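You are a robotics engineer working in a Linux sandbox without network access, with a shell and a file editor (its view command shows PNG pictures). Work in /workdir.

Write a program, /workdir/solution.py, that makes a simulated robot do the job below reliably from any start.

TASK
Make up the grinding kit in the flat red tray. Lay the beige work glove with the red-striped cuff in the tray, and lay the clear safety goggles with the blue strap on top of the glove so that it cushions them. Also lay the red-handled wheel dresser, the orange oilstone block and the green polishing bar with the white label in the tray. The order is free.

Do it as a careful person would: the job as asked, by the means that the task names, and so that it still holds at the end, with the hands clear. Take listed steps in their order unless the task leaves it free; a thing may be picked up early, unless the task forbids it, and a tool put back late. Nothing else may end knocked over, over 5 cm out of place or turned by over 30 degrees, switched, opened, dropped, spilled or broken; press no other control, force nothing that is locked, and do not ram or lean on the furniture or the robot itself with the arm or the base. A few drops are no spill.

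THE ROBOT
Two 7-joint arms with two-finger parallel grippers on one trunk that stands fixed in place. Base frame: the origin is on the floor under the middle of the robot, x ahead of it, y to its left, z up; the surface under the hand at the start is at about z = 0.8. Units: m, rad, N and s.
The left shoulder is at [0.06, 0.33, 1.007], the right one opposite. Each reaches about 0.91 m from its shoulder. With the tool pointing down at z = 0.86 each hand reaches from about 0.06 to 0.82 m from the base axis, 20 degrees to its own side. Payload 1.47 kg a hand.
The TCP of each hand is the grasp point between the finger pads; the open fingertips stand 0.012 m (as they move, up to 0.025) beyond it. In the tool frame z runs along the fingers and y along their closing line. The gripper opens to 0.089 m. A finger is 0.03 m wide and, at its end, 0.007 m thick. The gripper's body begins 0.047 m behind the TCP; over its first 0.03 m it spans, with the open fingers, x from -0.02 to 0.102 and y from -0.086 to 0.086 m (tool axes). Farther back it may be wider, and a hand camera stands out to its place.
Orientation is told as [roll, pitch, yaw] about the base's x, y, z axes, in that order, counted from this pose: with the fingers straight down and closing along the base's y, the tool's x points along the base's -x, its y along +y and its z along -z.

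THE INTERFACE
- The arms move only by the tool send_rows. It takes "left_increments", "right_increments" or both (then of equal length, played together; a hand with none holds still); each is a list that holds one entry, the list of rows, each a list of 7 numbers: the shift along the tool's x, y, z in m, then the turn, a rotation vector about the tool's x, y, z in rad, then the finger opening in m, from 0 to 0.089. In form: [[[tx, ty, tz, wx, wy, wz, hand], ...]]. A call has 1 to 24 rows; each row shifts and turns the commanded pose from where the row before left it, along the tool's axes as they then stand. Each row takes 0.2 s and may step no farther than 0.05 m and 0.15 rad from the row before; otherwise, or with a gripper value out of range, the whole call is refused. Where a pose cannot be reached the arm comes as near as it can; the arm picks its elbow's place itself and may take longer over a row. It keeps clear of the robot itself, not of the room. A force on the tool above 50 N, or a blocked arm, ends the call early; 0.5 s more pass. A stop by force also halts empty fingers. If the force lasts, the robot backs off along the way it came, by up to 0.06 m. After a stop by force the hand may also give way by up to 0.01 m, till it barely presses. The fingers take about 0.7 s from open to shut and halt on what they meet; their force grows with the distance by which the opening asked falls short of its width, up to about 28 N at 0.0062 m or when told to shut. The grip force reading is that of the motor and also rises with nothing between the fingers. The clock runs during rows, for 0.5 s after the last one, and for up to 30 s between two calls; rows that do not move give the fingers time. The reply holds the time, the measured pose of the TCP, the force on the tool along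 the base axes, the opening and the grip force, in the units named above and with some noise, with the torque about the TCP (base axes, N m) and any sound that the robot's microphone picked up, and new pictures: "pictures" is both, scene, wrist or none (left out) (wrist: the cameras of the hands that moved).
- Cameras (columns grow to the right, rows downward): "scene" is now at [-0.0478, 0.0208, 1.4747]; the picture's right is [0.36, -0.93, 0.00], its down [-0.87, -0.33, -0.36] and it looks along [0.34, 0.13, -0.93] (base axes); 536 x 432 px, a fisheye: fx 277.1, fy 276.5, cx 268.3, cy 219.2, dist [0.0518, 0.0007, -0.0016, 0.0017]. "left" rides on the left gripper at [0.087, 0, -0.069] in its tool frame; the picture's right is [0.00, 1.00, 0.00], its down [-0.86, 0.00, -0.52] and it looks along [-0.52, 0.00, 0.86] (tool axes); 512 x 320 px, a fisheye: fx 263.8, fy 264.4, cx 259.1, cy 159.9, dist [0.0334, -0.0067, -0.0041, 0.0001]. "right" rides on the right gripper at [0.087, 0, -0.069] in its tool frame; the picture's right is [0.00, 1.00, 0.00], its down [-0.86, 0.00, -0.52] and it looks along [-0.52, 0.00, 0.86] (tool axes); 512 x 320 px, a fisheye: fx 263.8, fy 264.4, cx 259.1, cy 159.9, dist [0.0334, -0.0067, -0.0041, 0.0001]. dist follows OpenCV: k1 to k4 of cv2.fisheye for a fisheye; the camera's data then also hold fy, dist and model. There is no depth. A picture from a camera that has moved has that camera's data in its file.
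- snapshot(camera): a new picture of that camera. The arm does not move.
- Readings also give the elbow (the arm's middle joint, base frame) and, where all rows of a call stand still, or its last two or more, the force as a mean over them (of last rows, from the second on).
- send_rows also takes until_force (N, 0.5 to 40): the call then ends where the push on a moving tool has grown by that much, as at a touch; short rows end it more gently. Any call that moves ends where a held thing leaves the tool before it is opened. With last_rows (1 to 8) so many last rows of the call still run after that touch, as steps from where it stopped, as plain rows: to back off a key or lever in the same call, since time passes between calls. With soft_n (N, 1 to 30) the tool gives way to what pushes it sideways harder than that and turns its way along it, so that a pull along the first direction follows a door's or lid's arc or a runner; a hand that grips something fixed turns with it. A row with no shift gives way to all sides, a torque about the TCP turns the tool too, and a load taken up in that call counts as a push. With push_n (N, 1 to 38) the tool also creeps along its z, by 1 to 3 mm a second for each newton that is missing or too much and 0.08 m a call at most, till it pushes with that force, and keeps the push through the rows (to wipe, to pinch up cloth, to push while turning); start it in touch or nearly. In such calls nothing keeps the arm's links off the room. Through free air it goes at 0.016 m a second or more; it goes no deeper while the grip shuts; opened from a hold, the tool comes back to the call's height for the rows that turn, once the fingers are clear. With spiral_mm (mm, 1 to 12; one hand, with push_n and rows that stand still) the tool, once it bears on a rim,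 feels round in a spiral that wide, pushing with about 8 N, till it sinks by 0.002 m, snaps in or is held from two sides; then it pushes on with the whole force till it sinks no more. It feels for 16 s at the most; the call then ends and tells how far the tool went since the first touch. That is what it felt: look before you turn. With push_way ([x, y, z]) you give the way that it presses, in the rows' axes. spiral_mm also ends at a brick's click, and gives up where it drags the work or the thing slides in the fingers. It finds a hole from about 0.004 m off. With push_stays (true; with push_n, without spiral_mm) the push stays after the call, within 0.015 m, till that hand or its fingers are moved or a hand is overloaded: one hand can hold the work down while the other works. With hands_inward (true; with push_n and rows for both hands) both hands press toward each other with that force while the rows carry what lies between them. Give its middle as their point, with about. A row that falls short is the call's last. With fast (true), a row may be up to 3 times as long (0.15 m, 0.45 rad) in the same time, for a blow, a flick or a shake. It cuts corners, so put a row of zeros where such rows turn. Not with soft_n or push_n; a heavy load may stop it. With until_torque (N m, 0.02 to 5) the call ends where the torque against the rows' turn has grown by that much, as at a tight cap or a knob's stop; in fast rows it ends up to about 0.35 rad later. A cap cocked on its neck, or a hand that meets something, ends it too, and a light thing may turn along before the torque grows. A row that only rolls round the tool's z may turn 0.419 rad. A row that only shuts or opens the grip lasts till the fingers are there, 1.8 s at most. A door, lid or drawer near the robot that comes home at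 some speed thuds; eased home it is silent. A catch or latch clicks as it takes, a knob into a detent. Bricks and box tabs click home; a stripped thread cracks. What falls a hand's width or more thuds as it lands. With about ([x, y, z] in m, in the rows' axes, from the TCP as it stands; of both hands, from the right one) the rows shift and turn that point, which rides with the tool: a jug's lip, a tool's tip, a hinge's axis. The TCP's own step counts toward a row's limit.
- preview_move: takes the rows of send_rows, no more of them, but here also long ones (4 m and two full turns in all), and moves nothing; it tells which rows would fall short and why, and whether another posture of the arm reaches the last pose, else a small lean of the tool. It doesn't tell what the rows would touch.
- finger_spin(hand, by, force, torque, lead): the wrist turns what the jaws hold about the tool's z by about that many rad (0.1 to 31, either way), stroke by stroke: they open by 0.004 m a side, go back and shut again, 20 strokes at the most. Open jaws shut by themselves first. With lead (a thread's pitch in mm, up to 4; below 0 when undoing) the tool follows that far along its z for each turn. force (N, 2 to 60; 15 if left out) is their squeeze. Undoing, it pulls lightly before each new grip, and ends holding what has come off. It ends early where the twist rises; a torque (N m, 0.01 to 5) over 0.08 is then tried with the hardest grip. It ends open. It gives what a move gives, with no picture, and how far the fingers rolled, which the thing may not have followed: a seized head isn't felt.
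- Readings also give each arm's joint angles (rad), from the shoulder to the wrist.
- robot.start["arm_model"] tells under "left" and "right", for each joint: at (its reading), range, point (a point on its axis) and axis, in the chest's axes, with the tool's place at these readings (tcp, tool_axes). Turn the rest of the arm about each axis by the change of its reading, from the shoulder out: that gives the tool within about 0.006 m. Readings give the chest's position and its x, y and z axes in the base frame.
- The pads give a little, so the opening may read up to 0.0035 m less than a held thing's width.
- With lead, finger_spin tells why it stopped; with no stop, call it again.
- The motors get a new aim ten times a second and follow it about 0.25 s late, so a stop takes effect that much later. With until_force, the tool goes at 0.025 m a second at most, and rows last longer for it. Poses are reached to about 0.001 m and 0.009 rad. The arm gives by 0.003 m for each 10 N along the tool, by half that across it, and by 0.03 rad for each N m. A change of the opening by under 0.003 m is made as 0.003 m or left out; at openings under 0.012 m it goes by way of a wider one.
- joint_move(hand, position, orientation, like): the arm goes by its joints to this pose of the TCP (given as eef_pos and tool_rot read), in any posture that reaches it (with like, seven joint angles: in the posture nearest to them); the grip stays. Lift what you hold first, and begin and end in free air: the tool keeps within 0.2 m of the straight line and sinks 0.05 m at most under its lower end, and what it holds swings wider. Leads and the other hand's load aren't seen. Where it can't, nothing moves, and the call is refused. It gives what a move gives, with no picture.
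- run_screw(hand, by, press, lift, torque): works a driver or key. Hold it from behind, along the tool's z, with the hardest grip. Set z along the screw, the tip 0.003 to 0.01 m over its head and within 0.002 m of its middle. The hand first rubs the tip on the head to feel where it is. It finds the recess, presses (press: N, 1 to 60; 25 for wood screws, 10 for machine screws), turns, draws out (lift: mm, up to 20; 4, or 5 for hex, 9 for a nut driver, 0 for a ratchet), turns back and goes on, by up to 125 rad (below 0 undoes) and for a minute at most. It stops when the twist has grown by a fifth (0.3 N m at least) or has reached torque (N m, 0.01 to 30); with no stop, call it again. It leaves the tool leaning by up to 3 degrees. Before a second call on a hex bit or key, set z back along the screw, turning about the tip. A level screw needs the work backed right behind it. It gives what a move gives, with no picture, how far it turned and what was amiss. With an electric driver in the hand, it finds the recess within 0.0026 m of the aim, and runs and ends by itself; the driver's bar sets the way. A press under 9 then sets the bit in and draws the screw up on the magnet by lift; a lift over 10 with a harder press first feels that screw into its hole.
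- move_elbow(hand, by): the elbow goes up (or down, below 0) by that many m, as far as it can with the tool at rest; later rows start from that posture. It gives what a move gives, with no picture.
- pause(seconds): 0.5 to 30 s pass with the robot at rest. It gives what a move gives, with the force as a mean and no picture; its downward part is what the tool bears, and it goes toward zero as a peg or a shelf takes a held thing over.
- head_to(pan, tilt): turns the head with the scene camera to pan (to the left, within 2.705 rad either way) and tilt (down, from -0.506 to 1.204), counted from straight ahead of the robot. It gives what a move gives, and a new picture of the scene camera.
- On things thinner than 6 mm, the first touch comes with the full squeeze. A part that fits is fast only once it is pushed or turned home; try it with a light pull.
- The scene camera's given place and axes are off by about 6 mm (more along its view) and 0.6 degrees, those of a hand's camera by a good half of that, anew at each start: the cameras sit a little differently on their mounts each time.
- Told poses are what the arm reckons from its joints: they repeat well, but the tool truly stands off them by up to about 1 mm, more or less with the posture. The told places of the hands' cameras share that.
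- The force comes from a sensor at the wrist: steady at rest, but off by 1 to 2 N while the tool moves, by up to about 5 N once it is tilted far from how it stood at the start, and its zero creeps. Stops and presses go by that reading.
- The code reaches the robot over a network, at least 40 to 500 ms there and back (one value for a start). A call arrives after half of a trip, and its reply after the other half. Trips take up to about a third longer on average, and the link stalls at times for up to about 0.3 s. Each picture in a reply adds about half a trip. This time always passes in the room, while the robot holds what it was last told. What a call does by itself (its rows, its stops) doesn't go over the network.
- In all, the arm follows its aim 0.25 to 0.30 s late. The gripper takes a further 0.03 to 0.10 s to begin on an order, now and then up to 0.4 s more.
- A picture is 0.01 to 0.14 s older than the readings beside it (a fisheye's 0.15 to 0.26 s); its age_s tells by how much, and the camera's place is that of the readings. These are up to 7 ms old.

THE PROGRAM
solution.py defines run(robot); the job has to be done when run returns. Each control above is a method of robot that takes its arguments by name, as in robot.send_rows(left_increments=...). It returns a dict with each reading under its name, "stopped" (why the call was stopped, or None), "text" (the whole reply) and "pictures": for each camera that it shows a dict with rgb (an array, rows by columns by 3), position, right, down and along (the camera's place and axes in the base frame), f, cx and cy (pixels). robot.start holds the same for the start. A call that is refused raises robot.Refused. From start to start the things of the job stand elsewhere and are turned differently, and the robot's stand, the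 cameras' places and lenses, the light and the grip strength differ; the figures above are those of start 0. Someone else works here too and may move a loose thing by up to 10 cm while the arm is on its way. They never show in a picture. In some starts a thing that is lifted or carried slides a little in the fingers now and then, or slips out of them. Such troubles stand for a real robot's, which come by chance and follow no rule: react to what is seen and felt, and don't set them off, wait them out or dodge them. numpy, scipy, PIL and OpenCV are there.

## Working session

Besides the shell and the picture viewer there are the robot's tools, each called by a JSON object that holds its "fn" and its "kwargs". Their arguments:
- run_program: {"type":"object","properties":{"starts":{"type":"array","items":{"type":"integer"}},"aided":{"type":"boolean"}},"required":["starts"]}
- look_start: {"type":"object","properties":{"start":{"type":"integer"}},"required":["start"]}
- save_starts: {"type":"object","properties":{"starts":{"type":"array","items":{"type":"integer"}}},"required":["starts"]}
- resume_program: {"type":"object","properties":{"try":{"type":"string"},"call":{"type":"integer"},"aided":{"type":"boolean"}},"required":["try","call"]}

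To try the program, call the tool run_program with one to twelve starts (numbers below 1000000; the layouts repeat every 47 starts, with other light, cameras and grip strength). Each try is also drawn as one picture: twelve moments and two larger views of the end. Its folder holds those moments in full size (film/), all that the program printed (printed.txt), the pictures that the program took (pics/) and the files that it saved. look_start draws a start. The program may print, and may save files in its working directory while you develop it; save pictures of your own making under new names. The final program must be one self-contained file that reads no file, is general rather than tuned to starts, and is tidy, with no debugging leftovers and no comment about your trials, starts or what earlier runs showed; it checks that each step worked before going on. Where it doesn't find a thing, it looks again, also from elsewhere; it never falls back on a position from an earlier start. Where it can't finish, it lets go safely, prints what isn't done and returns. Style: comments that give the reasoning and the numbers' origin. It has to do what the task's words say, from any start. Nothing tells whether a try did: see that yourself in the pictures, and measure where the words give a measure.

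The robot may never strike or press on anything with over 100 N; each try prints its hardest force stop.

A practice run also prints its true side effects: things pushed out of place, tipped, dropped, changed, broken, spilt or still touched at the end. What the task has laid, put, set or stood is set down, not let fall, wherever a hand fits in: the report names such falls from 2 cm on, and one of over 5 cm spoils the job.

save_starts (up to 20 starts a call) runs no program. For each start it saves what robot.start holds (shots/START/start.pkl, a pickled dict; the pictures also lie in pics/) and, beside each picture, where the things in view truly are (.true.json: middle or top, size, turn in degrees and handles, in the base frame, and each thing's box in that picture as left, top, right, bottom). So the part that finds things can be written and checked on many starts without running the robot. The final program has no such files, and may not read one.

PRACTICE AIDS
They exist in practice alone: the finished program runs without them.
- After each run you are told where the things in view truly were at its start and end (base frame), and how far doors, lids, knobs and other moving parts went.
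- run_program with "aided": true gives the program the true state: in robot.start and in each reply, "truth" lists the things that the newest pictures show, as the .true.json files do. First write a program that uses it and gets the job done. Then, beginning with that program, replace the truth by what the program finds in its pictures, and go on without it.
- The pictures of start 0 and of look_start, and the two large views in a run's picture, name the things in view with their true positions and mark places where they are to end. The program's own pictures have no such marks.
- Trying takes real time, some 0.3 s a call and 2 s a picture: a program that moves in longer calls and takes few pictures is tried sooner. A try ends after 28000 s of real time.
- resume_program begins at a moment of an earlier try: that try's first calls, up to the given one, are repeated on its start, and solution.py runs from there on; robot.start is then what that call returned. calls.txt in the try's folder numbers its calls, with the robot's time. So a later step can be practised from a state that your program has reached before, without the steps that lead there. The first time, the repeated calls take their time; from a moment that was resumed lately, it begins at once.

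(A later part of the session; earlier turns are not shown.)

```bash
cd /workdir/dev; sed -n 476,520p src/d_job.py; cat src/c_plan.py
```

```text
                    self.follow(hand, [(position * [1, 1, 0] + (BENCH + 0.11) * UP, axes)], step=0.02)

    def attempt(self, step, *arguments):
        try:
            step(*arguments)
        except (Setback, self.robot.Refused) as setback:
            print(f'Setback: {setback}')
            self.let_go()

    def work(self):
        """Do what is not done yet, till a last look with the arms parked finds nothing to do."""
        self.attempt(self.survey)
        for hand in ('right', 'left'):
            self.attempt(self.calibrate, hand)
        if 'tray' not in self.places:
            return
        self.area = spanned(self.places)
        surveyed = False
        while True:
            due = [name for name in self.waiting() if name != 'goggles' or self.lies_well('glove')]
            if due:
                self.attempt(self.put, due[0])
            elif surveyed:
                return
            else:
                self.current = None
                self.attempt(self.survey)
            surveyed = not due


def run(robot):
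    job = Job(robot)
    job.work()
    missing = [name for name in ORDER if not job.lies_well(name)]
    print('Not done: ' + ', '.join(missing) if missing else 'The kit is made up.')


# ------------------------------------------------------------ grips and plans

# What the pads close on: its middle in the thing's own axes, its thickness, and
# the height down to which the fingertips go.  The goggles are taken by the frame,
# one finger inside the strap and above the nose piece.
Hold = namedtuple('Hold', 'middle width floor')
HOLD = {
    'bar': Hold((0, 0, 0.016), 0.035, 0.004),
    'stone': Hold((0, 0, 0.011), 0.040, 0.003),
    'dresser': Hold((0.012, 0, 0.012), 0.023, 0.003),
    'goggles': Hold((0, -0.055, 0.062), 0.046, 0.029),
    'glove': Hold((0.094, -0.034, 0.0255), 0.030, 0.003),   # the inner pad's spot, see pinching
}
PITCHES = (0, 0.15, 0.3, 0.45, 0.6)
# Rolling lifts one finger, so the lower the thing, the less it may roll.
ROLL_LIMIT = {'bar': 0.34, 'stone': 0.18, 'dresser': 0.18, 'goggles': 0.3}
CARRY = 0.045       # loads travel this high: over the 25 mm rim, and a slip is no long fall
EASE = 0.007        # each finger backs off this far to let go between other things

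# The pinch is turned by this much, so that the inner pad's whole width gets a fold of the
# finger end while the outer one still slides past the thumb.
GLOVE_SLANT = 0.155
GLOVE_SAG = 0.060   # the hand is this far above its last pose when the glove's loose side lands
GLOVE_HANG = 0.100  # that side hangs down by this much at the most
# Let down out of a pinch, the glove unfolds and ends a little off: the hand aims this far off.
GLOVE_AIM = Place(0.022, 0.017, 0.2, 0)
# How fingertips slide a thing: their opening, the height at which they press, the u and v
# of the spots to try, best first, and how far from its middle each tip may stand.  Set
# wide apart they can turn the glove.  The goggles are towed, from inside their strap.
Press = namedtuple('Press', 'opening top us vs limits')
PRESS = {
    'glove': Press(0.07, 0.026, (-0.015, -0.045, 0.015, -0.08, 0.05), (0, -0.035, 0.035),
                   (0.112, 0.066)),
    'goggles': Press(0.015, 0.0, (0,), (0.048,), (0.03, 0.06)),
    **{name: Press(0.015, SIZE[name][2], (0, -0.02, 0.02, -0.04, 0.04), (0, -0.008, 0.008),
                   (0.052, 0.018)) for name in TOOLS},
}

# pick: the tool's pose in the thing's own axes; hold: the same for setting it down (glove:
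# see draping); spot: where it goes, in the axes of the tray (goggles: of the glove; a
# slide: of the base); steps: see pinching.
Plan = namedtuple('Plan', 'cost hand opening pick hold spot steps', defaults=(None,))


def hover_height(name):
    """How far over its grip a hand has its fingertips 18 mm clear of the thing."""
    return SIZE[name][2] + 0.018 - HOLD[name].floor


def grip_pose(hold, axes, opening, shift=0.0):
    """The tool aimed at the hold's middle (plus a shift along u), its lowest tip at the floor."""
    tips = np.vstack([finger_points(w)[:12] for w in (opening, hold.width)])
    lowest = (axes[..., 2, :] @ tips.T).min(-1)
    depth = (hold.floor - hold.middle[2] - lowest) / axes[..., 2, 2]
    return hold.middle + np.multiply.outer(shift, EX) + depth[..., None] * axes[..., 2], axes


def best_picks(name, hand, places):
    """The cheapest way to pick a thing up, for each camera side, pitch and grip point.

    These stay the same till it is set down.  For the farthest spots a tool is held
    30 mm off its middle.  Far things that lie across the arm also need some roll,
    or jaws that come askew and turn the thing as they shut.
    """
    hold, obstacles = HOLD[name], blocks(places, [name])
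    rolls = ROLL_LIMIT[name] * np.linspace(-1, 1, 5)
    skews = (0, -0.2, 0.2, -0.4, 0.4) if name in TOOLS else (0,)
    leans = [(pitch, 0) for pitch in PITCHES] + [(PITCHES[-1], 0.03)] * (name in TOOLS)
    towards, pitches, shifts = np.array([(side, pitch, -back * np.cos(side)) for side in (0, np.pi)
                                         for pitch, back in leans]).T[..., None]
    if name == 'dresser':       # the fingers stay clear of its wider head
        shifts = np.minimum(shifts, 0.01)
    best = [Plan(np.inf, hand, 0, None, None, None)] * len(towards)
    for skew, slack in itertools.product(skews, (0.03, 0.018)):
        opening = min(WIDEST, hold.width / np.cos(skew) + 0.045 * abs(np.tan(skew)) + slack)
        picks = grip_pose(hold, tool_axes(towards + skew, pitches, rolls), opening, shifts)
        poses = pose_at(places[name], picks)
        swept = np.vstack([finger_points(w)[:12] for w in np.linspace(hold.width, opening, 4)])
        costs = (np.maximum(effort(hand, poses, opening, obstacles),
                            effort(hand, raised(poses, hover_height(name)), opening, obstacles))
                 + NEVER * (clearance(carried(swept, poses), obstacles) < 0.002)
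                 + 3 * pitches ** 2 + 2 * (rolls / ROLL_LIMIT[name]) ** 2 + 80 * abs(shifts)
                 + 5 * abs(skew) + 1.0 * (slack < 0.02))
        for i, j in enumerate(costs.argmin(1)):
            if costs[i, j] < best[i].cost:
                level = tool_axes(towards[i, 0], pitches[i, 0], rolls[j] / 2)
                best[i] = Plan(costs[i, j], hand, opening, (picks[0][i, j], picks[1][i, j]),
                               grip_pose(hold, level, hold.width, shifts[i, 0]), None)
    return [plan for plan in best if plan.cost < NEVER]


def poses_over(under, spots, hold):
    """Tool poses in the base frame that bring a held thing to each of many spots."""
    turns = rot(UP, spots[:, 2])
    return pose_at(under, (spots[:, [0, 1, 3]] + turns @ hold[0], turns @ hold[1]))


def turning(hand, a, b):
    """A small cost for twisting the wrist between two poses."""
    return 0.3 * abs(posture(hand, a)[3] - posture(hand, b)[3])


def footprints(name, spots):
    """Half sizes, along the tray's axes, of a tool at the spots and of the fingers on it."""
    halves = np.array([np.array(SIZE[name][:2]) / 2, [0.05, HOLD[name].width / 2 + EASE + 0.011]])
    across = abs(np.sin(spots[:, 2])) > 0.5
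    return np.where(across[:, None, None], halves[:, ::-1], halves)


def tool_options(name, hands, places):
    """All spots in the tray that a tool can be brought to: spots, costs and plans."""
    tray = places['tray']
    grid = itertools.product(np.arange(-0.18, 0.181, 0.012), np.arange(-0.108, 0.109, 0.009),
                             np.arange(4) * np.pi / 2, [TRAY_FLOOR - BENCH])
    spots = np.array(list(grid))
    wall_gap = (TRAY_ROOM - abs(spots[:, :2]) - footprints(name, spots).max(1)).min(1)
    spots, wall_gap = spots[wall_gap > 0.003], wall_gap[wall_gap > 0.003]
    plans = [plan for hand in hands for plan in best_picks(name, hand, places)]
    if not plans:
        return spots[:0], np.zeros(0), []
    costs = []
    for plan in plans:
        poses = raised(poses_over(tray, spots, plan.hold), CARRY)
        costs.append(plan.cost + strain(plan.hand, poses)
                     + turning(plan.hand, pose_at(places[name], plan.pick), poses))
    which, costs = np.argmin(costs, 0), np.min(costs, 0) + crowding(wall_gap)
    # A tool fills the same room end for end: keep the cheaper way round.
    order = np.argsort(costs)
    rooms = np.round(np.c_[spots[order, :2], abs(np.sin(spots[order, 2]))], 4) + 0.0
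    keep = order[np.unique(rooms, axis=0, return_index=True)[1]]
    keep = keep[costs[keep] < NEVER]
    return spots[keep], costs[keep], [plans[i] for i in which[keep]]


def share_out(options, places, waiting):
    """Spots for up to three tools together: the whole cost, and each one's plan.

    options: tool_options by name.  waiting: what will have left its present place.
    """
    obstacles = blocks(places, ['tray', *waiting])
    short = {}
    for name, (spots, costs, plans) in options.items():
        fingers = finger_points(HOLD[name].width + 2 * EASE)[12:18] * [3, 1, 0]
        points = np.vstack([outline(name), fingers])
        points = carried(points, poses_over(places['tray'], spots, (np.zeros(3), np.eye(3))))
        costs = costs + crowding(clearance(points, obstacles))
        # The cheapest spot of each 24 x 18 mm cell keeps the joint search small.
        order = np.argsort(costs)
        cells = np.c_[np.floor(spots[order, :2] / [0.024, 0.018] + 0.25),
                      abs(np.sin(spots[order, 2])) > 0.5]
        keep = order[np.sort(np.unique(cells, axis=0, return_index=True)[1])][:160]
        keep = keep[costs[keep] < NEVER]
        if len(keep):
            short[name] = spots[keep], costs[keep], [plans[i] for i in keep]
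    names = list(short)
    total = np.zeros([len(short[name][0]) for name in names], np.float32)

    def spread(values, *axes):
        return values.reshape([n if i in axes else 1 for i, n in enumerate(total.shape)])

    for i, name in enumerate(names):
        total += spread(short[name][1], i)
    for (i, a), (j, b) in itertools.combinations(enumerate(names), 2):
        offset = abs(short[a][0][:, None, :2] - short[b][0][None, :, :2])
        size_a, size_b = footprints(a, short[a][0]), footprints(b, short[b][0])
        gaps = [(offset - size_a[:, None, m] - size_b[None, :, n]).max(-1)
                for m, n in ((0, 0), (0, 1), (1, 0))]   # both are never held at once
        total += spread(crowding(np.min(gaps, 0)), i, j)
    best = np.unravel_index(total.argmin(), total.shape)
    chosen = {name: short[name][2][k]._replace(spot=Place(*short[name][0][k]))
              for name, k in zip(names, best)}
    return float(total[best]) + NEVER * (len(options) - len(names)), chosen


def plan_tool(name, hands, places, waiting):
    """A plan for one tool that leaves room for the others that are still waiting."""
    options = {tool: tool_options(tool, HANDS, places) for tool in waiting
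               if tool in TOOLS and tool in places}
    options[name] = tool_options(name, hands, places)
    cost, chosen = share_out(options, places, [name, *waiting])
    if cost >= NEVER:
        cost, chosen = share_out({name: options[name]}, places, [name])
    return chosen.get(name)


def plan_goggles(hands, places):
    """The goggles go on the glove's middle, best with strap and frame along its length."""
    yaws = np.arange(24) * np.pi / 12
    spots = np.array([(u - 0.012 * np.sin(yaw) * abs(np.cos(yaw)), 0.012 * np.cos(yaw) ** 3, yaw,
                       SIZE['glove'][2]) for u in (0, -0.025, 0.025) for yaw in yaws])
    obstacles, best = blocks(places, ['goggles']), None
    for plan in [plan for hand in hands for plan in best_picks('goggles', hand, places)]:
        poses = poses_over(places['glove'], spots, plan.hold)
        costs = (plan.cost + effort(plan.hand, raised(poses, 0.04), plan.opening, obstacles)
                 + turning(plan.hand, pose_at(places['goggles'], plan.pick), poses)
                 + 2 * np.cos(spots[:, 2]) ** 2 + 40 * abs(spots[:, 0]))
        if costs.min() < (best.cost if best else NEVER):
            best = plan._replace(cost=costs.min(), spot=Place(*spots[costs.argmin()]))
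    return best


def pinching(towards, pitch):
    """How the fingers pinch the glove up: (position, axes, opening) steps in its own axes.

    The glove is a flat slab, too wide for the jaws, that bends along two lines 27 mm
    to each side of its middle.  Only at its fingers' end can one pad stand beside the
    edge while the other rests on top, beyond both lines.  That pad stays; the outer
    one slides towards it along the bench and raises the glove into a ridge.
    """
    inner, _, floor = HOLD['glove']
    corner = 0.015 * abs(np.sin(pitch)) * UP    # a pitched fingertip stands on one corner
    steps = []
    for opening in np.arange(WIDEST, 0.05, -0.004):
        lean = rot(UP, -GLOVE_SLANT) @ rot(EX, -np.arcsin((inner[2] - floor) / opening))
        axes = lean @ tool_axes(towards, pitch)
        position = inner + corner + opening / 2 * lean[:, 1] - overhang(opening) * axes[:, 2]
        steps.append((position, axes, opening))
    return steps


def draping(hold):
    """Tool poses, in the axes of the glove as it is to lie, that let it down flat.

    Its loose side lands first, on edge; the hand then draws away from it while it
    sinks, so that this side trails behind and is not folded under.
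    """
    offsets = (0, -0.08, GLOVE_HANG + CARRY), (0, -0.08, GLOVE_SAG), (0, 0, 0)
    return [pose_at(GLOVE_AIM, (hold[0] + offset, hold[1])) for offset in offsets]


def wall_gaps(points, spots):
    """How far inside the tray's walls a thing's points lie at each of many spots."""
    points = points @ np.swapaxes(rot(UP, spots[:, 2]), 1, 2)
    return (TRAY_ROOM - abs(points[..., :2] + spots[:, None, :2])).min((1, 2))


def plan_glove(hands, places, flipped):
    """How to pinch the glove and where to let it down: well inside, as it lands inexactly.

    For a glove that lies on its other face, all of it is done in mirror image.
    """
    glove, tray, obstacles = places['glove'], places['tray'], blocks(places, ['glove'])
    if glove.z > TRAY_FLOOR + 0.005:    # the pinch needs it flat
        return None
    mirror = np.diag([1, -1 if flipped else 1, 1])

    def facing(poses):
        return [(mirror @ position, mirror @ axes @ mirror, *rest) for position, axes, *rest in poses]

    grid = itertools.product((0, -0.025, 0.025, -0.045, 0.045), (0, -0.02, 0.02), (0, np.pi),
                             (0, -0.2, 0.2, -0.4, 0.4))
    spots = np.array([(u, v, end + skew, TRAY_FLOOR - BENCH) for u, v, end, skew in grid])
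    # The loose side lands 115 mm to the side of the aim.
    landing = to_base(GLOVE_AIM, [(-0.135, -0.115, 0), (0.11, -0.115, 0)])
    fit = (2 * penalty(wall_gaps(outline('glove') @ mirror, spots), 0.04, -0.005)
           + penalty(wall_gaps(landing @ mirror, spots), 0.02, -0.04) + 2 * abs(np.sin(spots[:, 2])))
    best = None
    # The pads get little of the glove if they pitch by much.
    for hand, towards, pitch in itertools.product(hands, (0, np.pi), (0, 0.15)):
        steps = pinching(towards, pitch)
        # The fingers come down with the outer one 10 mm clear of the thumb's flank.
        aside = rot(UP, -GLOVE_SLANT) @ (0.026 * EY)
        pick, first, last = facing([(steps[0][0] + aside, steps[0][1]), steps[0], steps[-1]])
        pushing = pose_at(glove, (np.linspace(pick[0], first[0], 3), pick[1]))
        pinched = pose_at(glove, last)
        picking = max(effort(hand, pushing, WIDEST, obstacles).max(),
                      effort(hand, raised(pushing, hover_height('glove')), WIDEST, obstacles)[0],
                      effort(hand, pinched, last[2], obstacles),
                      effort(hand, raised(pinched, GLOVE_HANG + CARRY), 0.03, obstacles))
        # For a far tray the hand may lean further, or let the cuff touch down first.
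        for lean, dip in itertools.product((0, 0.2), (0, 0.2)):
            position, axes = steps[-1][0], rot(EX, -lean) @ rot(EY, -dip) @ steps[-1][1]
            drape = facing(draping((position + overhang(0.03) * (steps[-1][1] - axes)[:, 2], axes)))
            way = [poses_over(tray, spots, pose) for pose in drape]
            costs = (picking + np.max([effort(hand, poses, 0.05, obstacles) for poses in way], 0)
                     + fit + turning(hand, pinched, way[0])
                     + 10 * pitch ** 2 + 5 * lean + 8 * dip + 0.5 * (towards > 0))
            if costs.min() < (best.cost if best else NEVER):
                best = Plan(costs.min(), hand, WIDEST, pick, drape, Place(*spots[costs.argmin()]),
                            facing(steps))
    return best


def plan_slide(name, places, target):
    """How two fingertips, pressed on a thing, can slide it to a place; None if they cannot."""
    (opening, top, *spots, limits), here = PRESS[name], places[name]
    towards, pitches, us, vs = np.array(list(itertools.product(
        np.arange(16) * np.pi / 8, PITCHES, *spots))).T
    middles = np.c_[us, vs, 0 * us]
    positions, axes = grip_pose(Hold((0, 0, top), opening, top), tool_axes(towards, pitches), opening)
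    presses, obstacles = (positions + middles, axes), blocks(places, [name])
    # Both fingertips stay on the thing and never pass over another.  One that lies
    # across something is pressed far from that, where it rests on the ground.
    tips = middles[:, None] + [[-0.5], [0.5]] * (opening * axes[:, None, :, 1])
    paths = np.linspace(*(to_base(place._replace(z=BENCH), tips) for place in (here, target)), 20)
    gaps = clearance(paths, obstacles).min(0)
    choice = (NEVER * (abs(tips[..., :2]) > limits).any((1, 2))
              + (4 if here.z > target.z + 0.01 else 0.5) * penalty(gaps, 0.1, 0.004)
              + 30 * np.hypot(us - us[0], 2 * (vs - vs[0]))
              + 3 * pitches ** 2 + 0.5 * np.cos(towards) ** 2)
    if name == 'goggles':       # the hand's body comes down beside their frame
        frame = 0, -0.045, 0, 0.082, 0.035, SIZE[name][2]
        choice += crowding(clearance(carried(hand_points(opening), presses), [frame]))
    start, end, best = pose_at(here, presses), pose_at(target, presses), None
    for hand in HANDS:
        costs = (np.max([effort(hand, poses, opening, obstacles)
                         for poses in (start, raised(start, 0.03), end, raised(end, 0.03))], 0)
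                 + turning(hand, start, end) + choice + 1.5 * (hand == 'right'))  # the left is at hand
        i = costs.argmin()
        if costs[i] < (best.cost if best else NEVER):
            best = Plan(costs[i], hand, opening, (presses[0][i], axes[i]), None, target)
    return best


def plan_freeing(name, places, area, flipped):
    """A slide that takes a thing off or away from what keeps the fingers from gripping it."""
    here, others = places[name], blocks(places, [name])
    # Directions (in sixteenths of a turn from +u), lengths and turns.  Towing only goes to +v.
    choices = {'glove': (range(16), np.arange(0.03, 0.2, 0.03), np.arange(-3, 4) * 0.35),
               'goggles': (range(2, 7), (0.07, 0.1), (0,))}
    sides, ways, turns = np.array(list(itertools.product(
        *choices.get(name, (range(16), np.arange(0.015, 0.1, 0.015), (0, -0.4, 0.4)))))).T
    angles = here.yaw + sides * np.pi / 8
    moves = np.c_[ways * np.cos(angles), ways * np.sin(angles), turns]
    stages = [here[:3] + share * moves for share in (0, 0.25, 0.5, 0.75, 1)]
    shapes = np.array([carried(outline(name, 0.005), (stage * [1, 1, 0] + BENCH * UP, rot(UP, stage[:, 2])))
                       for stage in stages])
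    # On its way it is not to meet what it does not touch already.
    untouched = [block for block in others if clearance(shapes[0, 0], [block]) > 0.006]
    costs = (3 * penalty(clearance(shapes[-1], others), 0.04, 0.003)
             + NEVER * (clearance(shapes, untouched).min(0) < 0.002)
             + penalty(outside(area, stages[-1]), -0.04, 0.0)
             + 20 * ways + 2 * abs(turns))
    if name == 'glove' and here.z > TRAY_FLOOR + 0.005:
        # It falls on its -v side, which may fold under; drawn 60 mm towards +v it unfolds.
        costs += 60 * np.maximum(0.06 - ways * np.sin(sides * np.pi / 8) * (-1 if flipped else 1), 0)
    plans = []
    for i in np.argsort(costs)[:40]:
        target = Place(*stages[-1][i], BENCH)
        target = target._replace(z=foot_height(name, target, {'tray': places['tray']}))
        plan = plan_slide(name, places, target) if costs[i] < NEVER and len(plans) < 6 else None
        if plan:
            layout = {**places, name: target}
            grips = [plan_glove(HANDS, layout, flipped)] if name == 'glove' else [
                pick for hand in HANDS for pick in best_picks(name, hand, layout)]
            after = min([grip.cost for grip in grips if grip], default=20)
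            plans.append(plan._replace(cost=plan.cost + costs[i] + after))
    return min(plans, key=lambda plan: plan.cost, default=None)


def plan_arranging(places, waiting):
    """Where to slide the glove so that the other things find room; None if it may stay."""
    tray, glove = places['tray'], places['glove']
    tools = [name for name in waiting if name in TOOLS and name in places]
    options = {name: tool_options(name, HANDS, places) for name in tools}

    def cramp(place):
        layout = {**places, 'glove': place}
        goggles = plan_goggles(HANDS, layout) if 'goggles' in waiting and 'goggles' in places else None
        return min(share_out(options, layout, tools)[0], 100) + (goggles.cost if goggles else 50)

    here = Place(*to_own(tray, [glove.x, glove.y, 0])[:2], wrap(glove.yaw - tray.yaw), 0)
    inside = wall_gaps(outline('glove'), np.array([here]))[0] > 0.003
    best, best_cost = None, cramp(glove) - 4 if inside else np.inf      # sliding has to pay
    corner = TRAY_ROOM - np.array(SIZE['glove'][:2]) / 2 - 0.016
    for u, v in itertools.product((-corner[0], 0, corner[0]), (-corner[1], 0, corner[1])):
        target = place_on(tray, Place(u, v, np.pi * (abs(here.yaw) > np.pi / 2), TRAY_FLOOR - BENCH))
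        plan = plan_slide('glove', places, target)
        in_the_way = blocks(places, ['tray', 'glove'])
        if plan and clearance(to_base(target, outline('glove')), in_the_way) > 0:
            cost = plan.cost + cramp(target) + 20 * apart(glove, target)
            if cost < best_cost:
                best, best_cost = plan, cost
    return best
```

```bash
cd /workdir/dev; cat src/b_see.py; cat src/shim.py; cat x17.py; cat t25.py
```

```text
# ---------------------------------------------------------------------- seeing

# A part of a thing that shows in one colour: an upright prism.  Its outline is kept
# as points with their outward normals, and the heights of its lower and upper edge.
Part = namedtuple('Part', 'colour points normals heights')
EDGE_STEP = 0.006


def prism(colour, corners, heights=(), closed=True):
    """A Part from its corners (u, v) or (u, v, low, high), clockwise and in mm."""
    corners = np.array([(*corner, *heights)[:4] for corner in corners + corners[:closed]]) / 1000
    points, normals = [], []
    for a, b in zip(corners, corners[1:]):
        count = int(np.linalg.norm((b - a)[:2]) / EDGE_STEP) + 1
        points += [a + (b - a) * (i + 0.5) / count for i in range(count)]
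        normals += [unit(np.array([a[1] - b[1], b[0] - a[0], 0]))] * count
    points = np.array(points)
    return Part(colour, points[:, :2] @ np.eye(2, 3), np.array(normals), points[:, 2:])


def box(back, front, half_width):
    return [(back, half_width), (front, half_width), (front, -half_width), (back, -half_width)]


def mirrored(half):
    """A line of corners from the middle (u = 0) outwards, with its mirror image before it."""
    return [(-u, *rest) for u, *rest in half[:0:-1]] + half


# The outlines were fitted to hand-camera pictures from many sides.  Of the glove only
# the leather is used, as the cuff is too like the tray; a second layer shows at -v.
LEATHER = [(-42, 64), (-8, 61), (15, 74), (51, 81), (62, 70), (55, 57), (111, 57), (120, 42),
           (107, 31), (123, 23), (124, 12), (112, 3), (119, -17), (109, -26), (98, -32),
           (104, -43), (96, -63, 1, 7), (-45, -64, 1, 7), (-45, -37, 1, 7), (-53, -33)]
MODEL = {
    'tray': [prism('red', box(-210, 210, 150), (0, 25))],
    'glove': [prism('beige', LEATHER, (19, 22))],
    # After a fall it may lie on its other face, or stand in a hump with its sides drawn in.
    'flipped glove': [prism('beige', [(u, -v) for u, v, *_ in LEATHER[::-1]], (4, 20))],
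    'humped glove': [prism('beige', [(-45, 40), (20, 52), (55, 54), (66, 36), (108, 28), (122, 5),
                                     (112, -25), (70, -48), (-45, -42)], (10, 30))],
    # The strap, which sags towards its back, and the frame round the clear lens.
    'goggles': [
        prism('blue', mirrored([(0, 78, 2, 20), (26, 78, 2, 20), (55, 67, 9, 27), (76, 46, 16, 34),
                                (83, 19, 23, 41), (78, -6, 29, 47)])
              + mirrored([(0, 75, 2, 20), (25, 75, 2, 20), (53, 64, 9, 27), (73, 44, 16, 34),
                          (80, 19, 23, 41), (75, -6, 29, 47)])[::-1]),
        prism('pale', mirrored([(0, -39, 23, 72), (29, -34, 9, 72), (54, -22, 0, 64), (76, -4, 26, 48)])
              + mirrored([(0, -80, 28, 76), (34, -75, 14, 75), (69, -53, 12, 69), (75, -35, 11, 54)])[::-1])],
    'bar': [prism('green', box(-60, 60, 17.5), (2, 28))],
    'stone': [prism('orange', box(-60, 60, 20), (1, 19))],
    'dresser': [prism('scarlet', box(-76, 59, 11), (6, 17)),
                prism('pale', box(59, 74, 18), (0, 23), closed=False)],
    'can': [prism('pale', [(31 * np.cos(a), -31 * np.sin(a)) for a in np.arange(16) * np.pi / 8], (0, 200))],
}
SYMMETRIC = ('tray', 'bar', 'stone', 'can')     # these look the same end for end
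# The part of the bench plane that is searched, in cells of 4 mm: the bench and a margin.
CELL = 0.004
GROUND = np.stack(np.meshgrid(np.arange(0.16, 1.04, CELL), np.arange(-0.62, 1.0, CELL), BENCH),
                  -1)[:, :, 0]

# What a picture shows of a thing: its model and place, the share of its outline that is
# in view, the share of that which lies on a colour edge, and how far off it may be.
Sighting = namedtuple('Sighting', 'shape place shown match doubt')

# For each point of a silhouette: its normal, how far along that it goes with the thing's
# shift and turn, how far out the picture's edge lies, that edge's strength, and the fall
# in colour at the point itself (NaN out of view).
Edges = namedtuple('Edges', 'points normals slopes misses weights falls')


def nudged(place, step):
    """A place after a small step: x, y, and a turn given as the way it makes at 60 mm."""
    return Place(place.x + step[0], place.y + step[1], wrap(place.yaw + step[2] / 0.06), place.z)


def ramp(value, zero, one):
    return np.clip((value - zero) / (one - zero), 0, 1)


class Picture:
    """A camera's picture as maps of how much each pixel has each of the things' colours."""

    def __init__(self, camera, mount=None, fingers=()):
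        """camera: a picture as the robot gives it.  fingers: sets of points that hide things."""
        self.camera = camera
        self.aim(np.zeros(6) if mount is None else mount)
        rgb = cv2.GaussianBlur(np.asarray(camera['rgb'], np.float32), (0, 0), 0.7) + 4
        for points in fingers:
            hull = cv2.convexHull(self.pixels(points).round().astype(np.int32))
            hidden = cv2.fillConvexPoly(np.zeros(rgb.shape[:2], np.uint8), hull, 1)
            rgb[cv2.dilate(hidden, np.ones((21, 21))) > 0] = np.nan
        # Colour ratios do not change with the light's strength; the grey bench shows its cast.
        ratios = np.log(rgb[..., ::2] / rgb[..., 1:2])
        bench = self.sample(ratios, GROUND[70:340:3, 65:170:3]).reshape(-1, 2)
        grey = bench[abs(bench).max(1) < 0.25]
        r, b = np.moveaxis(ratios - np.median(np.vstack([grey, np.zeros((50, 2))]), 0), -1, 0)
        light, self.brightness = np.log(rgb.max(-1)), rgb[..., 1]
        lit = ramp(light, 3.4, 4.2)     # in the dark, grain makes any colour
        red = ramp(b, -0.33, -0.18)
        colourless = ramp(np.hypot(r, b), 0.26, 0.14)
        green = lit * ramp(np.minimum(-r, -b), 0.08, 0.24)
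        span = int(0.1 * camera['f'] / (self.eye[2] - BENCH))       # the label is within 50 mm
        beside_green = cv2.dilate(np.nan_to_num(green), np.ones((span, span)))
        self.colours = {
            'red': red * ramp(r, 0.1, 0.35) * ramp(light, 3.0, 3.6),
            'scarlet': red * ramp(r, 0.62, 0.98) * ramp(light, 4.2, 4.8),
            'orange': lit * ramp(r, 0.22, 0.45) * ramp(-b, 0.18, 0.36),
            'beige': (ramp(light, 4.0, 4.9) * ramp(-b, 0.07, 0.17)
                      * ramp(r, 0.36, 0.22) * ramp(r, -0.03, 0.05)),
            'green': np.maximum(green, beside_green * colourless * ramp(light, 4.8, 5.1)),
            'blue': lit * ramp(b, 0.03, 0.2),
            'pale': colourless * ramp(light, 3.9, 5.3),
        }

    def aim(self, mount):
        """Set the camera's pose: as told, plus the mount's shift and turn in its own axes."""
        told = np.array([self.camera[axis] for axis in ('right', 'down', 'along')]).T
        self.eye = self.camera['position'] + told @ mount[:3]
        self.axes = told @ Rotation.from_rotvec(mount[3:]).as_matrix()

    def pixels(self, points):
        """Where points appear, by OpenCV's fisheye model."""
        c = self.camera
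        x, y, z = np.moveaxis((points - self.eye) @ self.axes, -1, 0)
        radius = np.hypot(x, y) + 1e-9
        angle = np.minimum(np.arctan2(radius, z), 1.5)
        scale = angle * np.polyval([*c['dist'][::-1], 1], angle ** 2) / radius
        return np.stack([c['cx'] + c['f'] * scale * x, c['cy'] + c['fy'] * scale * y], -1)

    def sample(self, image, points):
        """An image's values at a grid of points; NaN where they are not in view."""
        return cv2.remap(image.astype(np.float32), self.pixels(points).astype(np.float32), None,
                         cv2.INTER_LINEAR, borderValue=(np.nan,) * 4)

    def guesses(self, shape):
        """The likeliest places for a thing: a template of it is slid over the bench's plane."""
        layers = []
        for part in MODEL[shape]:
            low, high = part.heights.mean(0)
            # A tall thing's picture is smeared over the plane: it is taken slice by slice.
            for height in np.linspace(low, high, 3) if high - low > 0.1 else [(low + high) / 2]:
                ground = self.sample(self.colours[part.colour], GROUND + height * UP)
                layers.append((part, np.nan_to_num(ground)))
        half = int(max(np.linalg.norm(part.points, axis=1).max() for part in MODEL[shape]) / CELL) + 12
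        yaws = np.arange(1 if shape == 'can' else 18 if shape in SYMMETRIC else 36) * np.pi / 18
        scores = np.zeros((len(yaws), *GROUND.shape[:2]), np.float32)
        for (i, yaw), (part, ground) in itertools.product(enumerate(yaws), layers):
            corners = ((part.points @ rot(UP, yaw).T)[:, :2] / CELL + half).round().astype(np.int32)
            inside = cv2.fillPoly(np.zeros((2 * half + 1,) * 2, np.float32), [corners], 1)
            around = cv2.dilate(inside, np.ones((21, 21))) - inside
            scores[i] += cv2.filter2D(ground, -1, inside / inside.sum() - around / around.sum())
        found = []
        while len(found) < 3 and scores.max() > 0.15 * len(layers):
            i, row, column = np.unravel_index(scores.argmax(), scores.shape)
            found.append(Place(*GROUND[row, column, :2], wrap(yaws[i]), BENCH))
            scores[np.ix_(abs(wrap(yaws - yaws[i])) < 0.6, abs(GROUND[:, 0, 1] - found[-1].y) < 0.05,
                          abs(GROUND[0, :, 0] - found[-1].x) < 0.05)] = 0
        return found

    def silhouette(self, part, place):
        """Points on a part's outline as the camera sees it, and their level outward normals."""
        points, normals = to_base(place, part.points), part.normals @ rot(UP, place.yaw).T
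        # A side that faces the camera shows its lower edge, the others their upper one.
        facing = ((self.eye - points) * normals).sum(1) > 0
        rows = [(points + np.outer(np.where(facing, *part.heights.T), UP), normals)]
        for i in np.flatnonzero(facing != np.roll(facing, 1)):      # the upright edges between
            across = np.cross(unit(points[i] - self.eye), UP)
            heights = np.arange(*part.heights[i] + [0.015, -0.015], EDGE_STEP / np.linalg.norm(across))
            across = unit(across) * np.sign(across @ (normals[i] + normals[i - 1]))
            rows.append(((points[i] + points[i - 1]) / 2 + np.outer(heights, UP),
                         np.tile(across, (len(heights), 1))))
        return [np.vstack(column) for column in zip(*rows)]

    def edges(self, shape, place, reach):
        """Look along a thing's silhouette for edges of its colours, about `reach` to each side."""
        pixel = max(np.linalg.norm(self.eye - to_base(place, [0, 0, 0])) / self.camera['f'], 0.0012)
        reach = max(reach, pixel)
        half = int(2 * reach / pixel) + 3
        offsets, rows = np.arange(-half, half + 1) * pixel, []
        for part in MODEL[shape]:
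            points, normals = self.silhouette(part, place)
            colour = self.sample(self.colours[part.colour],
                                 points[:, None] + offsets[:, None] * normals[:, None])
            rows.append((points, normals, colour[:, :-4] - colour[:, 4:]))  # its fall over 4 pixels
        points, normals, falls = (np.vstack(column) for column in zip(*rows))
        offsets = offsets[2:-2]
        pulls = np.maximum(np.nan_to_num(falls), 0) ** 2 * np.exp(-(offsets / reach) ** 2 / 2)
        levers = np.cross(points - [place.x, place.y, 0], normals)[:, 2]
        return Edges(points, normals, np.c_[normals[:, :2], levers / 0.06],
                     pulls @ offsets / (pulls.sum(1) + 1e-6), np.sqrt(pulls.max(1)),
                     falls[:, half - 3:half].max(1))

    def fit(self, name, shape, place, places):
        """Shift and turn a thing's model till its silhouette lies on the picture's edges."""
        for reach in np.geomspace(0.016, 0.002, 10):
            place = place._replace(z=foot_height(name, place, places))
            edges = self.edges(shape, place, reach)
            stiffness = edges.slopes.T * edges.weights @ edges.slopes + 0.3 * np.eye(3)
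            place = nudged(place, np.linalg.solve(stiffness, edges.slopes.T * edges.weights @ edges.misses))
        shown = np.isfinite(edges.falls)
        match = ramp(edges.falls[shown], 0.1, 0.4).sum() / max(shown.sum(), 1)
        # The camera's place is off by about a hundredth of the distance, and more at a slant.
        sight = self.eye - to_base(place, [0, 0, 0])
        doubt = 0.01 * sight @ sight / sight[2] + 0.01 * np.trace(np.linalg.inv(stiffness)[:2, :2])
        if name in places and name in SYMMETRIC:        # keep its ends as they were called
            place = place._replace(yaw=places[name].yaw + wrap(2 * (place.yaw - places[name].yaw)) / 2)
        return Sighting(shape, place, shown.mean(), match, doubt)

    def shows_cuff(self, glove):
        """Whether the cuff lies where a place would have it, as far as can be seen.

        Its white stripes are at least 0.8 times as bright as the leather, tray and bench 0.6 at most.
        """
        u, v = np.meshgrid(np.arange(-0.115, 0.08, 0.003), np.arange(-0.024, 0.025, 0.003))
        light = self.sample(self.brightness, to_base(glove, np.dstack([u, v, 0 * u + 0.025])))
        cuff, leather = np.nan_to_num(light[u < -0.07], nan=255), np.nan_to_num(light[u > 0])
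        return np.percentile(cuff, 80) > 0.72 * np.median(leather)

    def find(self, name, places, least=0.5, shapes=()):
        """The best sighting of a thing, or None.  Its last place is believed more readily.

        least: the match asked for.  A thing that lies flat and in full view gives about 0.9.
        shapes: the models to try instead of its usual one.
        """
        sightings = []
        for shape in shapes or [name]:
            fits = [self.fit(name, shape, guess, places) for guess in self.guesses(shape)]
            sightings += [s for s in fits if s.shown > 0.7 and s.match > least + 0.1]
            again = name in places and self.fit(name, shape, places[name], places)
            if again and again.shown > 0.25 and again.match > least:
                sightings.append(again._replace(match=again.match + 0.02))
        if len(shapes) > 1:     # one of a glove's shapes is much like another end for end
            sightings = [s for s in sightings if self.shows_cuff(s.place)]
        return max([s for s in sightings if s.doubt < 0.035],
                   key=lambda s: s.shown * (s.match - least + 0.1), default=None)


def foot_height(name, place, places):
    """The height of what a thing at this place rests on."""
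    if name != 'tray':
        for under, half, top in (('glove', (0.125, 0.07), SIZE['glove'][2]),
                                 ('tray', TRAY_ROOM, TRAY_FLOOR - BENCH)):
            if under in places and under != name:
                if (abs(to_own(places[under], [place.x, place.y, 0])[:2]) < half).all():
                    return places[under].z + top
    return BENCH


def mount_error(pictures, tray):
    """A hand camera's true shift and turn, from its pictures of the tray at several headings.

    The mount's error turns with the hand and the tray does not, so one least-squares
    fit of all the edges tells them apart.  It also allows for blur widening the tray.
    """
    mount = np.zeros(6)
    for reach in (0.012, 0.006, 0.003, 0.002):
        rows = []
        for picture in pictures:
            picture.aim(mount)
            points, normals, slopes, misses, weights, _ = picture.edges('tray', tray, reach)
            rays = points - picture.eye
            # How far a measured edge goes along its normal as its ray is shifted.
            drift = normals - np.outer((normals * rays).sum(1) / rays[:, 2], UP)
            width = np.linalg.norm(rays, axis=1) * np.linalg.norm(drift, axis=1)
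            row = np.c_[-drift @ picture.axes, np.cross(drift, rays) @ picture.axes, slopes, width, misses]
            rows.append(weights[:, None] * row / 0.002)     # an edge is good to 2 mm
        # What the pictures leave open stays small: the mount is good to 3 mm and 0.3 degrees.
        usual = np.repeat([0.003, 0.005], 3)
        rows = np.vstack(rows + [np.c_[np.diag(1 / usual), np.zeros((6, 4)), -mount / usual]])
        step = np.linalg.lstsq(rows[:, :-1], rows[:, -1], rcond=None)[0]
        mount, tray = mount + step[:6], nudged(tray, step[6:9])
    return mount


# ---- DEV logging
import pickle, sys, time, io
np.set_printoptions(precision=3, suppress=True, linewidth=200)
_NM={'red tray':'tray','work gloves':'glove','safety goggles':'goggles','polishing bar':'bar','oilstone':'stone','wheel dresser':'dresser','spindle oil aerosol can':'can'}
_truth={}; _n=[0]
def _stack():
    f=sys._getframe(2); out=[]
    while f and f.f_code.co_name!='work' and len(out)<9:
        if f.f_code.co_name not in ('play','follow','call','_call','_w','photograph','<listcomp>'): out.append(f.f_code.co_name)
        f=f.f_back
    return '<'.join(out[:3])
_call0=Job.call
def _call(self,control,**a):
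    r=_call0(self,control,**a); _n[0]+=1
    h=a.get('hand') or ('left' if 'left_increments' in a else 'right' if 'right_increments' in a else None)
    if h:
        n=len(a.get(h+'_increments',[[]])[0]); o={k:v for k,v in a.items() if k in('until_force','push_n')}
        print('%3d %6.1f %s %-28s n%-2d %s p %s r %s F %s w %.4f q %s %s'%(_n[0],r['clock'],h[0],_stack(),n,''.join(k[0]+str(v) for k,v in o.items()),r[h+'_eef_pos'],np.round(r[h+'_tool_rot'],2).tolist(),r[h+'_force'],r[h+'_width'],np.round(r[h+'_joint angles'],1).tolist(),('STOP '+r['stopped'][:110]) if r['stopped'] else ''))
        for t in r.get('truth') or []:
            if _NM.get(t['name'])==self.current and self.opening[h]==0:
                P=self.pose(h); print('      HELD',self.current,np.round((np.array(t['centre'])-P[0])@P[1]*1e3).astype(int),'yaw',t['yaw'],'tilt',t['tilt'],t['foot_top_z'])
        for line in r['text'].split('\n'):
            if any(w in line.lower() for w in ('sound','thud','short','heard')): print('      TEXT',line[:200])
    if r.get('pictures') and control=='snapshot':
        _truth.clear()
        for t in r.get('truth') or []:
            if t['name'] in _NM: _truth[_NM[t['name']]]=t
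            elif t['name']=='tray': _truth.setdefault('tray',dict(centre=t['top'],yaw=t['yaw'],foot_top_z=[0.8,0.825],tilt=0))
            else: print('      OTHER',t)
        for c,p in r['pictures'].items():
            if not globals().get('MOCK'): pickle.dump(dict(picture=p,camera=c,width=self.readings.get(c+'_width'),truth=dict(_truth),mount=self.mounts.get(c),places={k:tuple(v) for k,v in self.places.items()},where=_stack(),readings={k:v for k,v in self.readings.items() if k not in('pictures','truth','text')}),open('view_%03d_%s.pkl'%(_n[0],c),'wb'))
            print('%3d %6.1f PICTURE %s %s'%(_n[0],self.readings['clock'],c,_stack()),' '.join('%s(%.3f %.3f %d z%.3f-%.3f t%d)'%(k,*t['centre'][:2],t['yaw'],*t['foot_top_z'],t['tilt']) for k,t in _truth.items()))
    return r
Job.call=_call
_find0=Picture.find
def _find(self,name,places,*a,**k):
    s=_find0(self,name,places,*a,**k); old=places.get(name)
    if s and (old is None or apart(old,s.place)>0.006 and s.doubt<0.012 or apart(old,s.place)>0.03): print('      SEEN %s%s %.3f %.3f %.0f z%.3f shown %.2f match %.2f doubt %.0f moved %.0f'%(name,'' if s.shape==name else ':'+s.shape[:4],*s.place[:2],np.degrees(s.place.yaw),s.place.z,s.shown,s.match,s.doubt*1e3,apart(old,s.place)*1e3 if old else -1))
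    return s
Picture.find=_find
_me0=mount_error
def mount_error(*a):
    m=_me0(*a); print('    MOUNT',(m[:3]*1e3).round(1),np.degrees(m[3:]).round(2)); return m
_plan0=Job.plan
def _plan(self,name,*a,**k):
    t=time.time(); p=_plan0(self,name,*a,**k)
    ang=lambda R:np.round([np.arcsin(np.clip(R[2,0]/np.hypot(R[2,0],R[2,2]),-1,1)),np.arcsin(R[2,1]),heading(R[:,1])+np.pi/2],2)
    if p is None: print('    PLAN',name,'NONE',np.array(self.places[name]))
    else:
        hd=p.hold[-1] if name=='glove' else p.hold; tg=place_on(self.places['glove' if name=='goggles' else 'tray'],p.spot)
        print('    PLAN %s %s %s cost %.1f open %.3f pick %s hold %s at %s spot %s target %.3f %.3f %d (%.1fs)'%(name,np.array(self.places[name]),p.hand,p.cost,p.opening,ang(p.pick[1]),ang(hd[1]),hd[0],np.array(p.spot)[:3],tg.x,tg.y,np.degrees(tg.yaw),time.time()-t))
    return p
Job.plan=_plan
_arr0=plan_arranging
def plan_arranging(places,*a):
    t=time.time(); p=_arr0(places,*a); g=places['glove']; tr=places['tray']
    print('    ARRANGE from',to_own(tr,[g.x,g.y,0])[:2],'%.0f'%np.degrees(wrap(g.yaw-tr.yaw)),p and (p.hand,round(p.cost,1),np.array(p.spot)[:3]),'(%.1fs)'%(time.time()-t))
    return p
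_free0=plan_freeing
def plan_freeing(name,places,*a):
    t=time.time(); p=_free0(name,places,*a)
    print('    FREE',name,np.array(places[name]),p and (p.hand,round(p.cost,1),np.array(p.spot),p.pick[0]),'(%.1fs)'%(time.time()-t))
    return p
_route0=route
def route(*a,**k):
    w,c=_route0(*a,**k)
    if c>12: print('    ROUTE cost %.1f'%c,a[1][0],'->',a[2][0])
    return w,c
_run0=run
def run(robot):
    # the full log goes to a file; only setbacks are printed
    buf=io.StringIO()
    try:
        with contextlib.redirect_stdout(buf): _run0(robot)
    finally:
        open('log.txt','w').write(buf.getvalue())
        for line in buf.getvalue().split('\n'):
            if line and not line[0] in ' 0123456789': print(line[:330]) if line not in ('Setback: .','Not done: bar, stone, dresser, goggles') else 0

# practice only: the glove is let fall (or turned over) on purpose, to test the recovery; the run ends after the glove
class _Done(Exception): pass
_carry0=Job.carry
def _carry(self,name,hand,goal,load,gripped):
    rng=self.__dict__.setdefault('rng',np.random.default_rng(int(abs(np.sum(self.robot.start['pictures']['scene']['rgb'].astype(int))))+SEED))
    n=self.__dict__.setdefault('drops',[DROPS])
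    if n[0]>0:
        n[0]-=1
        ob=blocks(self.places,[name]); first=self.pose(hand)
        if n[0]==DROPS-1 and rng.random()<FLIP:
            v=first[1][:,1]*[1,1,0]; v=unit(v)*np.sign(v@load.mean(0)*-1)      # the glove's +v
            low=raised(first,-0.095); self.follow(hand,[low],step=0.012); self.follow(hand,[(low[0]-0.1*v,low[1])],step=0.012); kind='FLIP'
        else:
            way,_=route(hand,first,goal,self.width(hand),ob,load,self.area)
            fine=[]
            for a,b in zip([first]+way,way): fine+=list(zip(*between(a,b,np.arange(1,5)/4)))
            k=rng.integers(-len(fine)//3,len(fine)); kind='DROP'
            if k<0: self.follow(hand,[raised(first,-rng.uniform(0,0.09))],step=0.015)
            else: self.follow(hand,fine[3:k:4]+[fine[k]],step=0.032)
        self.set_fingers(hand,0.05); self.call('pause',seconds=0.5)
        t=[t for t in self.readings.get('truth') or [] if _NM.get(t['name'])==name]
        print(kind,np.round(self.pose(hand)[0],2),t and (t[0]['centre'][:2],t[0]['yaw'],t[0]['tilt'],t[0]['foot_top_z'][1]))
        self.places[name]=Place(*self.pose(hand)[0][:2],0,BENCH)
        raise self.robot.Refused('.') if 0 else Setback('.')
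    return _carry0(self,name,hand,goal,load,gripped)
Job.carry=_carry
_put0=Job.put
def _put(self,name):
    if name!='glove': print('Glove:',self.lies_well('glove'),'glove' in self.laid,self.attempts['glove']); raise _Done
    return _put0(self,name)
Job.put=_put
_work0=Job.work
def _work(self):
    try: _work0(self)
    except _Done: pass
Job.work=_work
SEED=0; DROPS=3; FLIP=0.25; ATTEMPTS=14
import re,glob,sys,numpy as np
for f in sorted(glob.glob('/workdir/runs/%s/log.txt'%sys.argv[1])):
    L=open(f).read().split('\n'); 
    def tr(i,step):
        while 0<=i<len(L):
            m=re.search(r'PICTURE.* glove\((\S+) (\S+) (\S+) z\S+-(\S+) t(\d+)\)',L[i])
            if m:
                t=re.search(r'tray\((\S+) (\S+)',L[i]); return [float(x) for x in m.groups()]+([float(x) for x in t.groups()] if t else [0,0])
            i+=step
    for i,l in enumerate(L):
        if 'FREE glove' in l:
            n=[float(x) for x in re.findall(r'-?\d+\.\d*',l.replace('np.float64',''))]
            a,b=tr(i,-1),tr(i,1)
            if 'None' in l or not b: print(f[18:25],'none'); continue
            d=np.array(n[5:7])-n[:2]; c,s=np.cos(n[2]),np.sin(n[2]); r=np.array(b[:2])-a[:2]
            zs=[float(re.search(r'p \[[^,]*, [^,]*, ([^\]]*)\]',x).group(1)) for x in L[i:i+9] if 'lower<slide' in x or 'press_along<slide' in x]
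            print(f[18:25],'z%.3f c%.0f'%(n[3],n[4]),'move u%4.0f v%4.0f t%4.0f'%((c*d[0]+s*d[1])*1e3,(c*d[1]-s*d[0])*1e3,np.degrees(n[7]-n[2])),'at',(np.array(n[9:11])*1e3).astype(int),'tip',[round((z-.8)*1e3) for z in zs],'| t%d %.0f -> t%d %.0f'%(a[4],(a[3]-.8)*1e3,b[4],(b[3]-.8)*1e3),'real u%.0f v%.0f t%.0f'%((c*r[0]+s*r[1])*1e3,(c*r[1]-s*r[0])*1e3,(b[2]-a[2]+180)%360-180),'tray %.0f'%(np.hypot(a[5]-b[5],a[6]-b[6])*1e3) if np.hypot(a[5]-b[5],a[6]-b[6])>0.003 else '')
```

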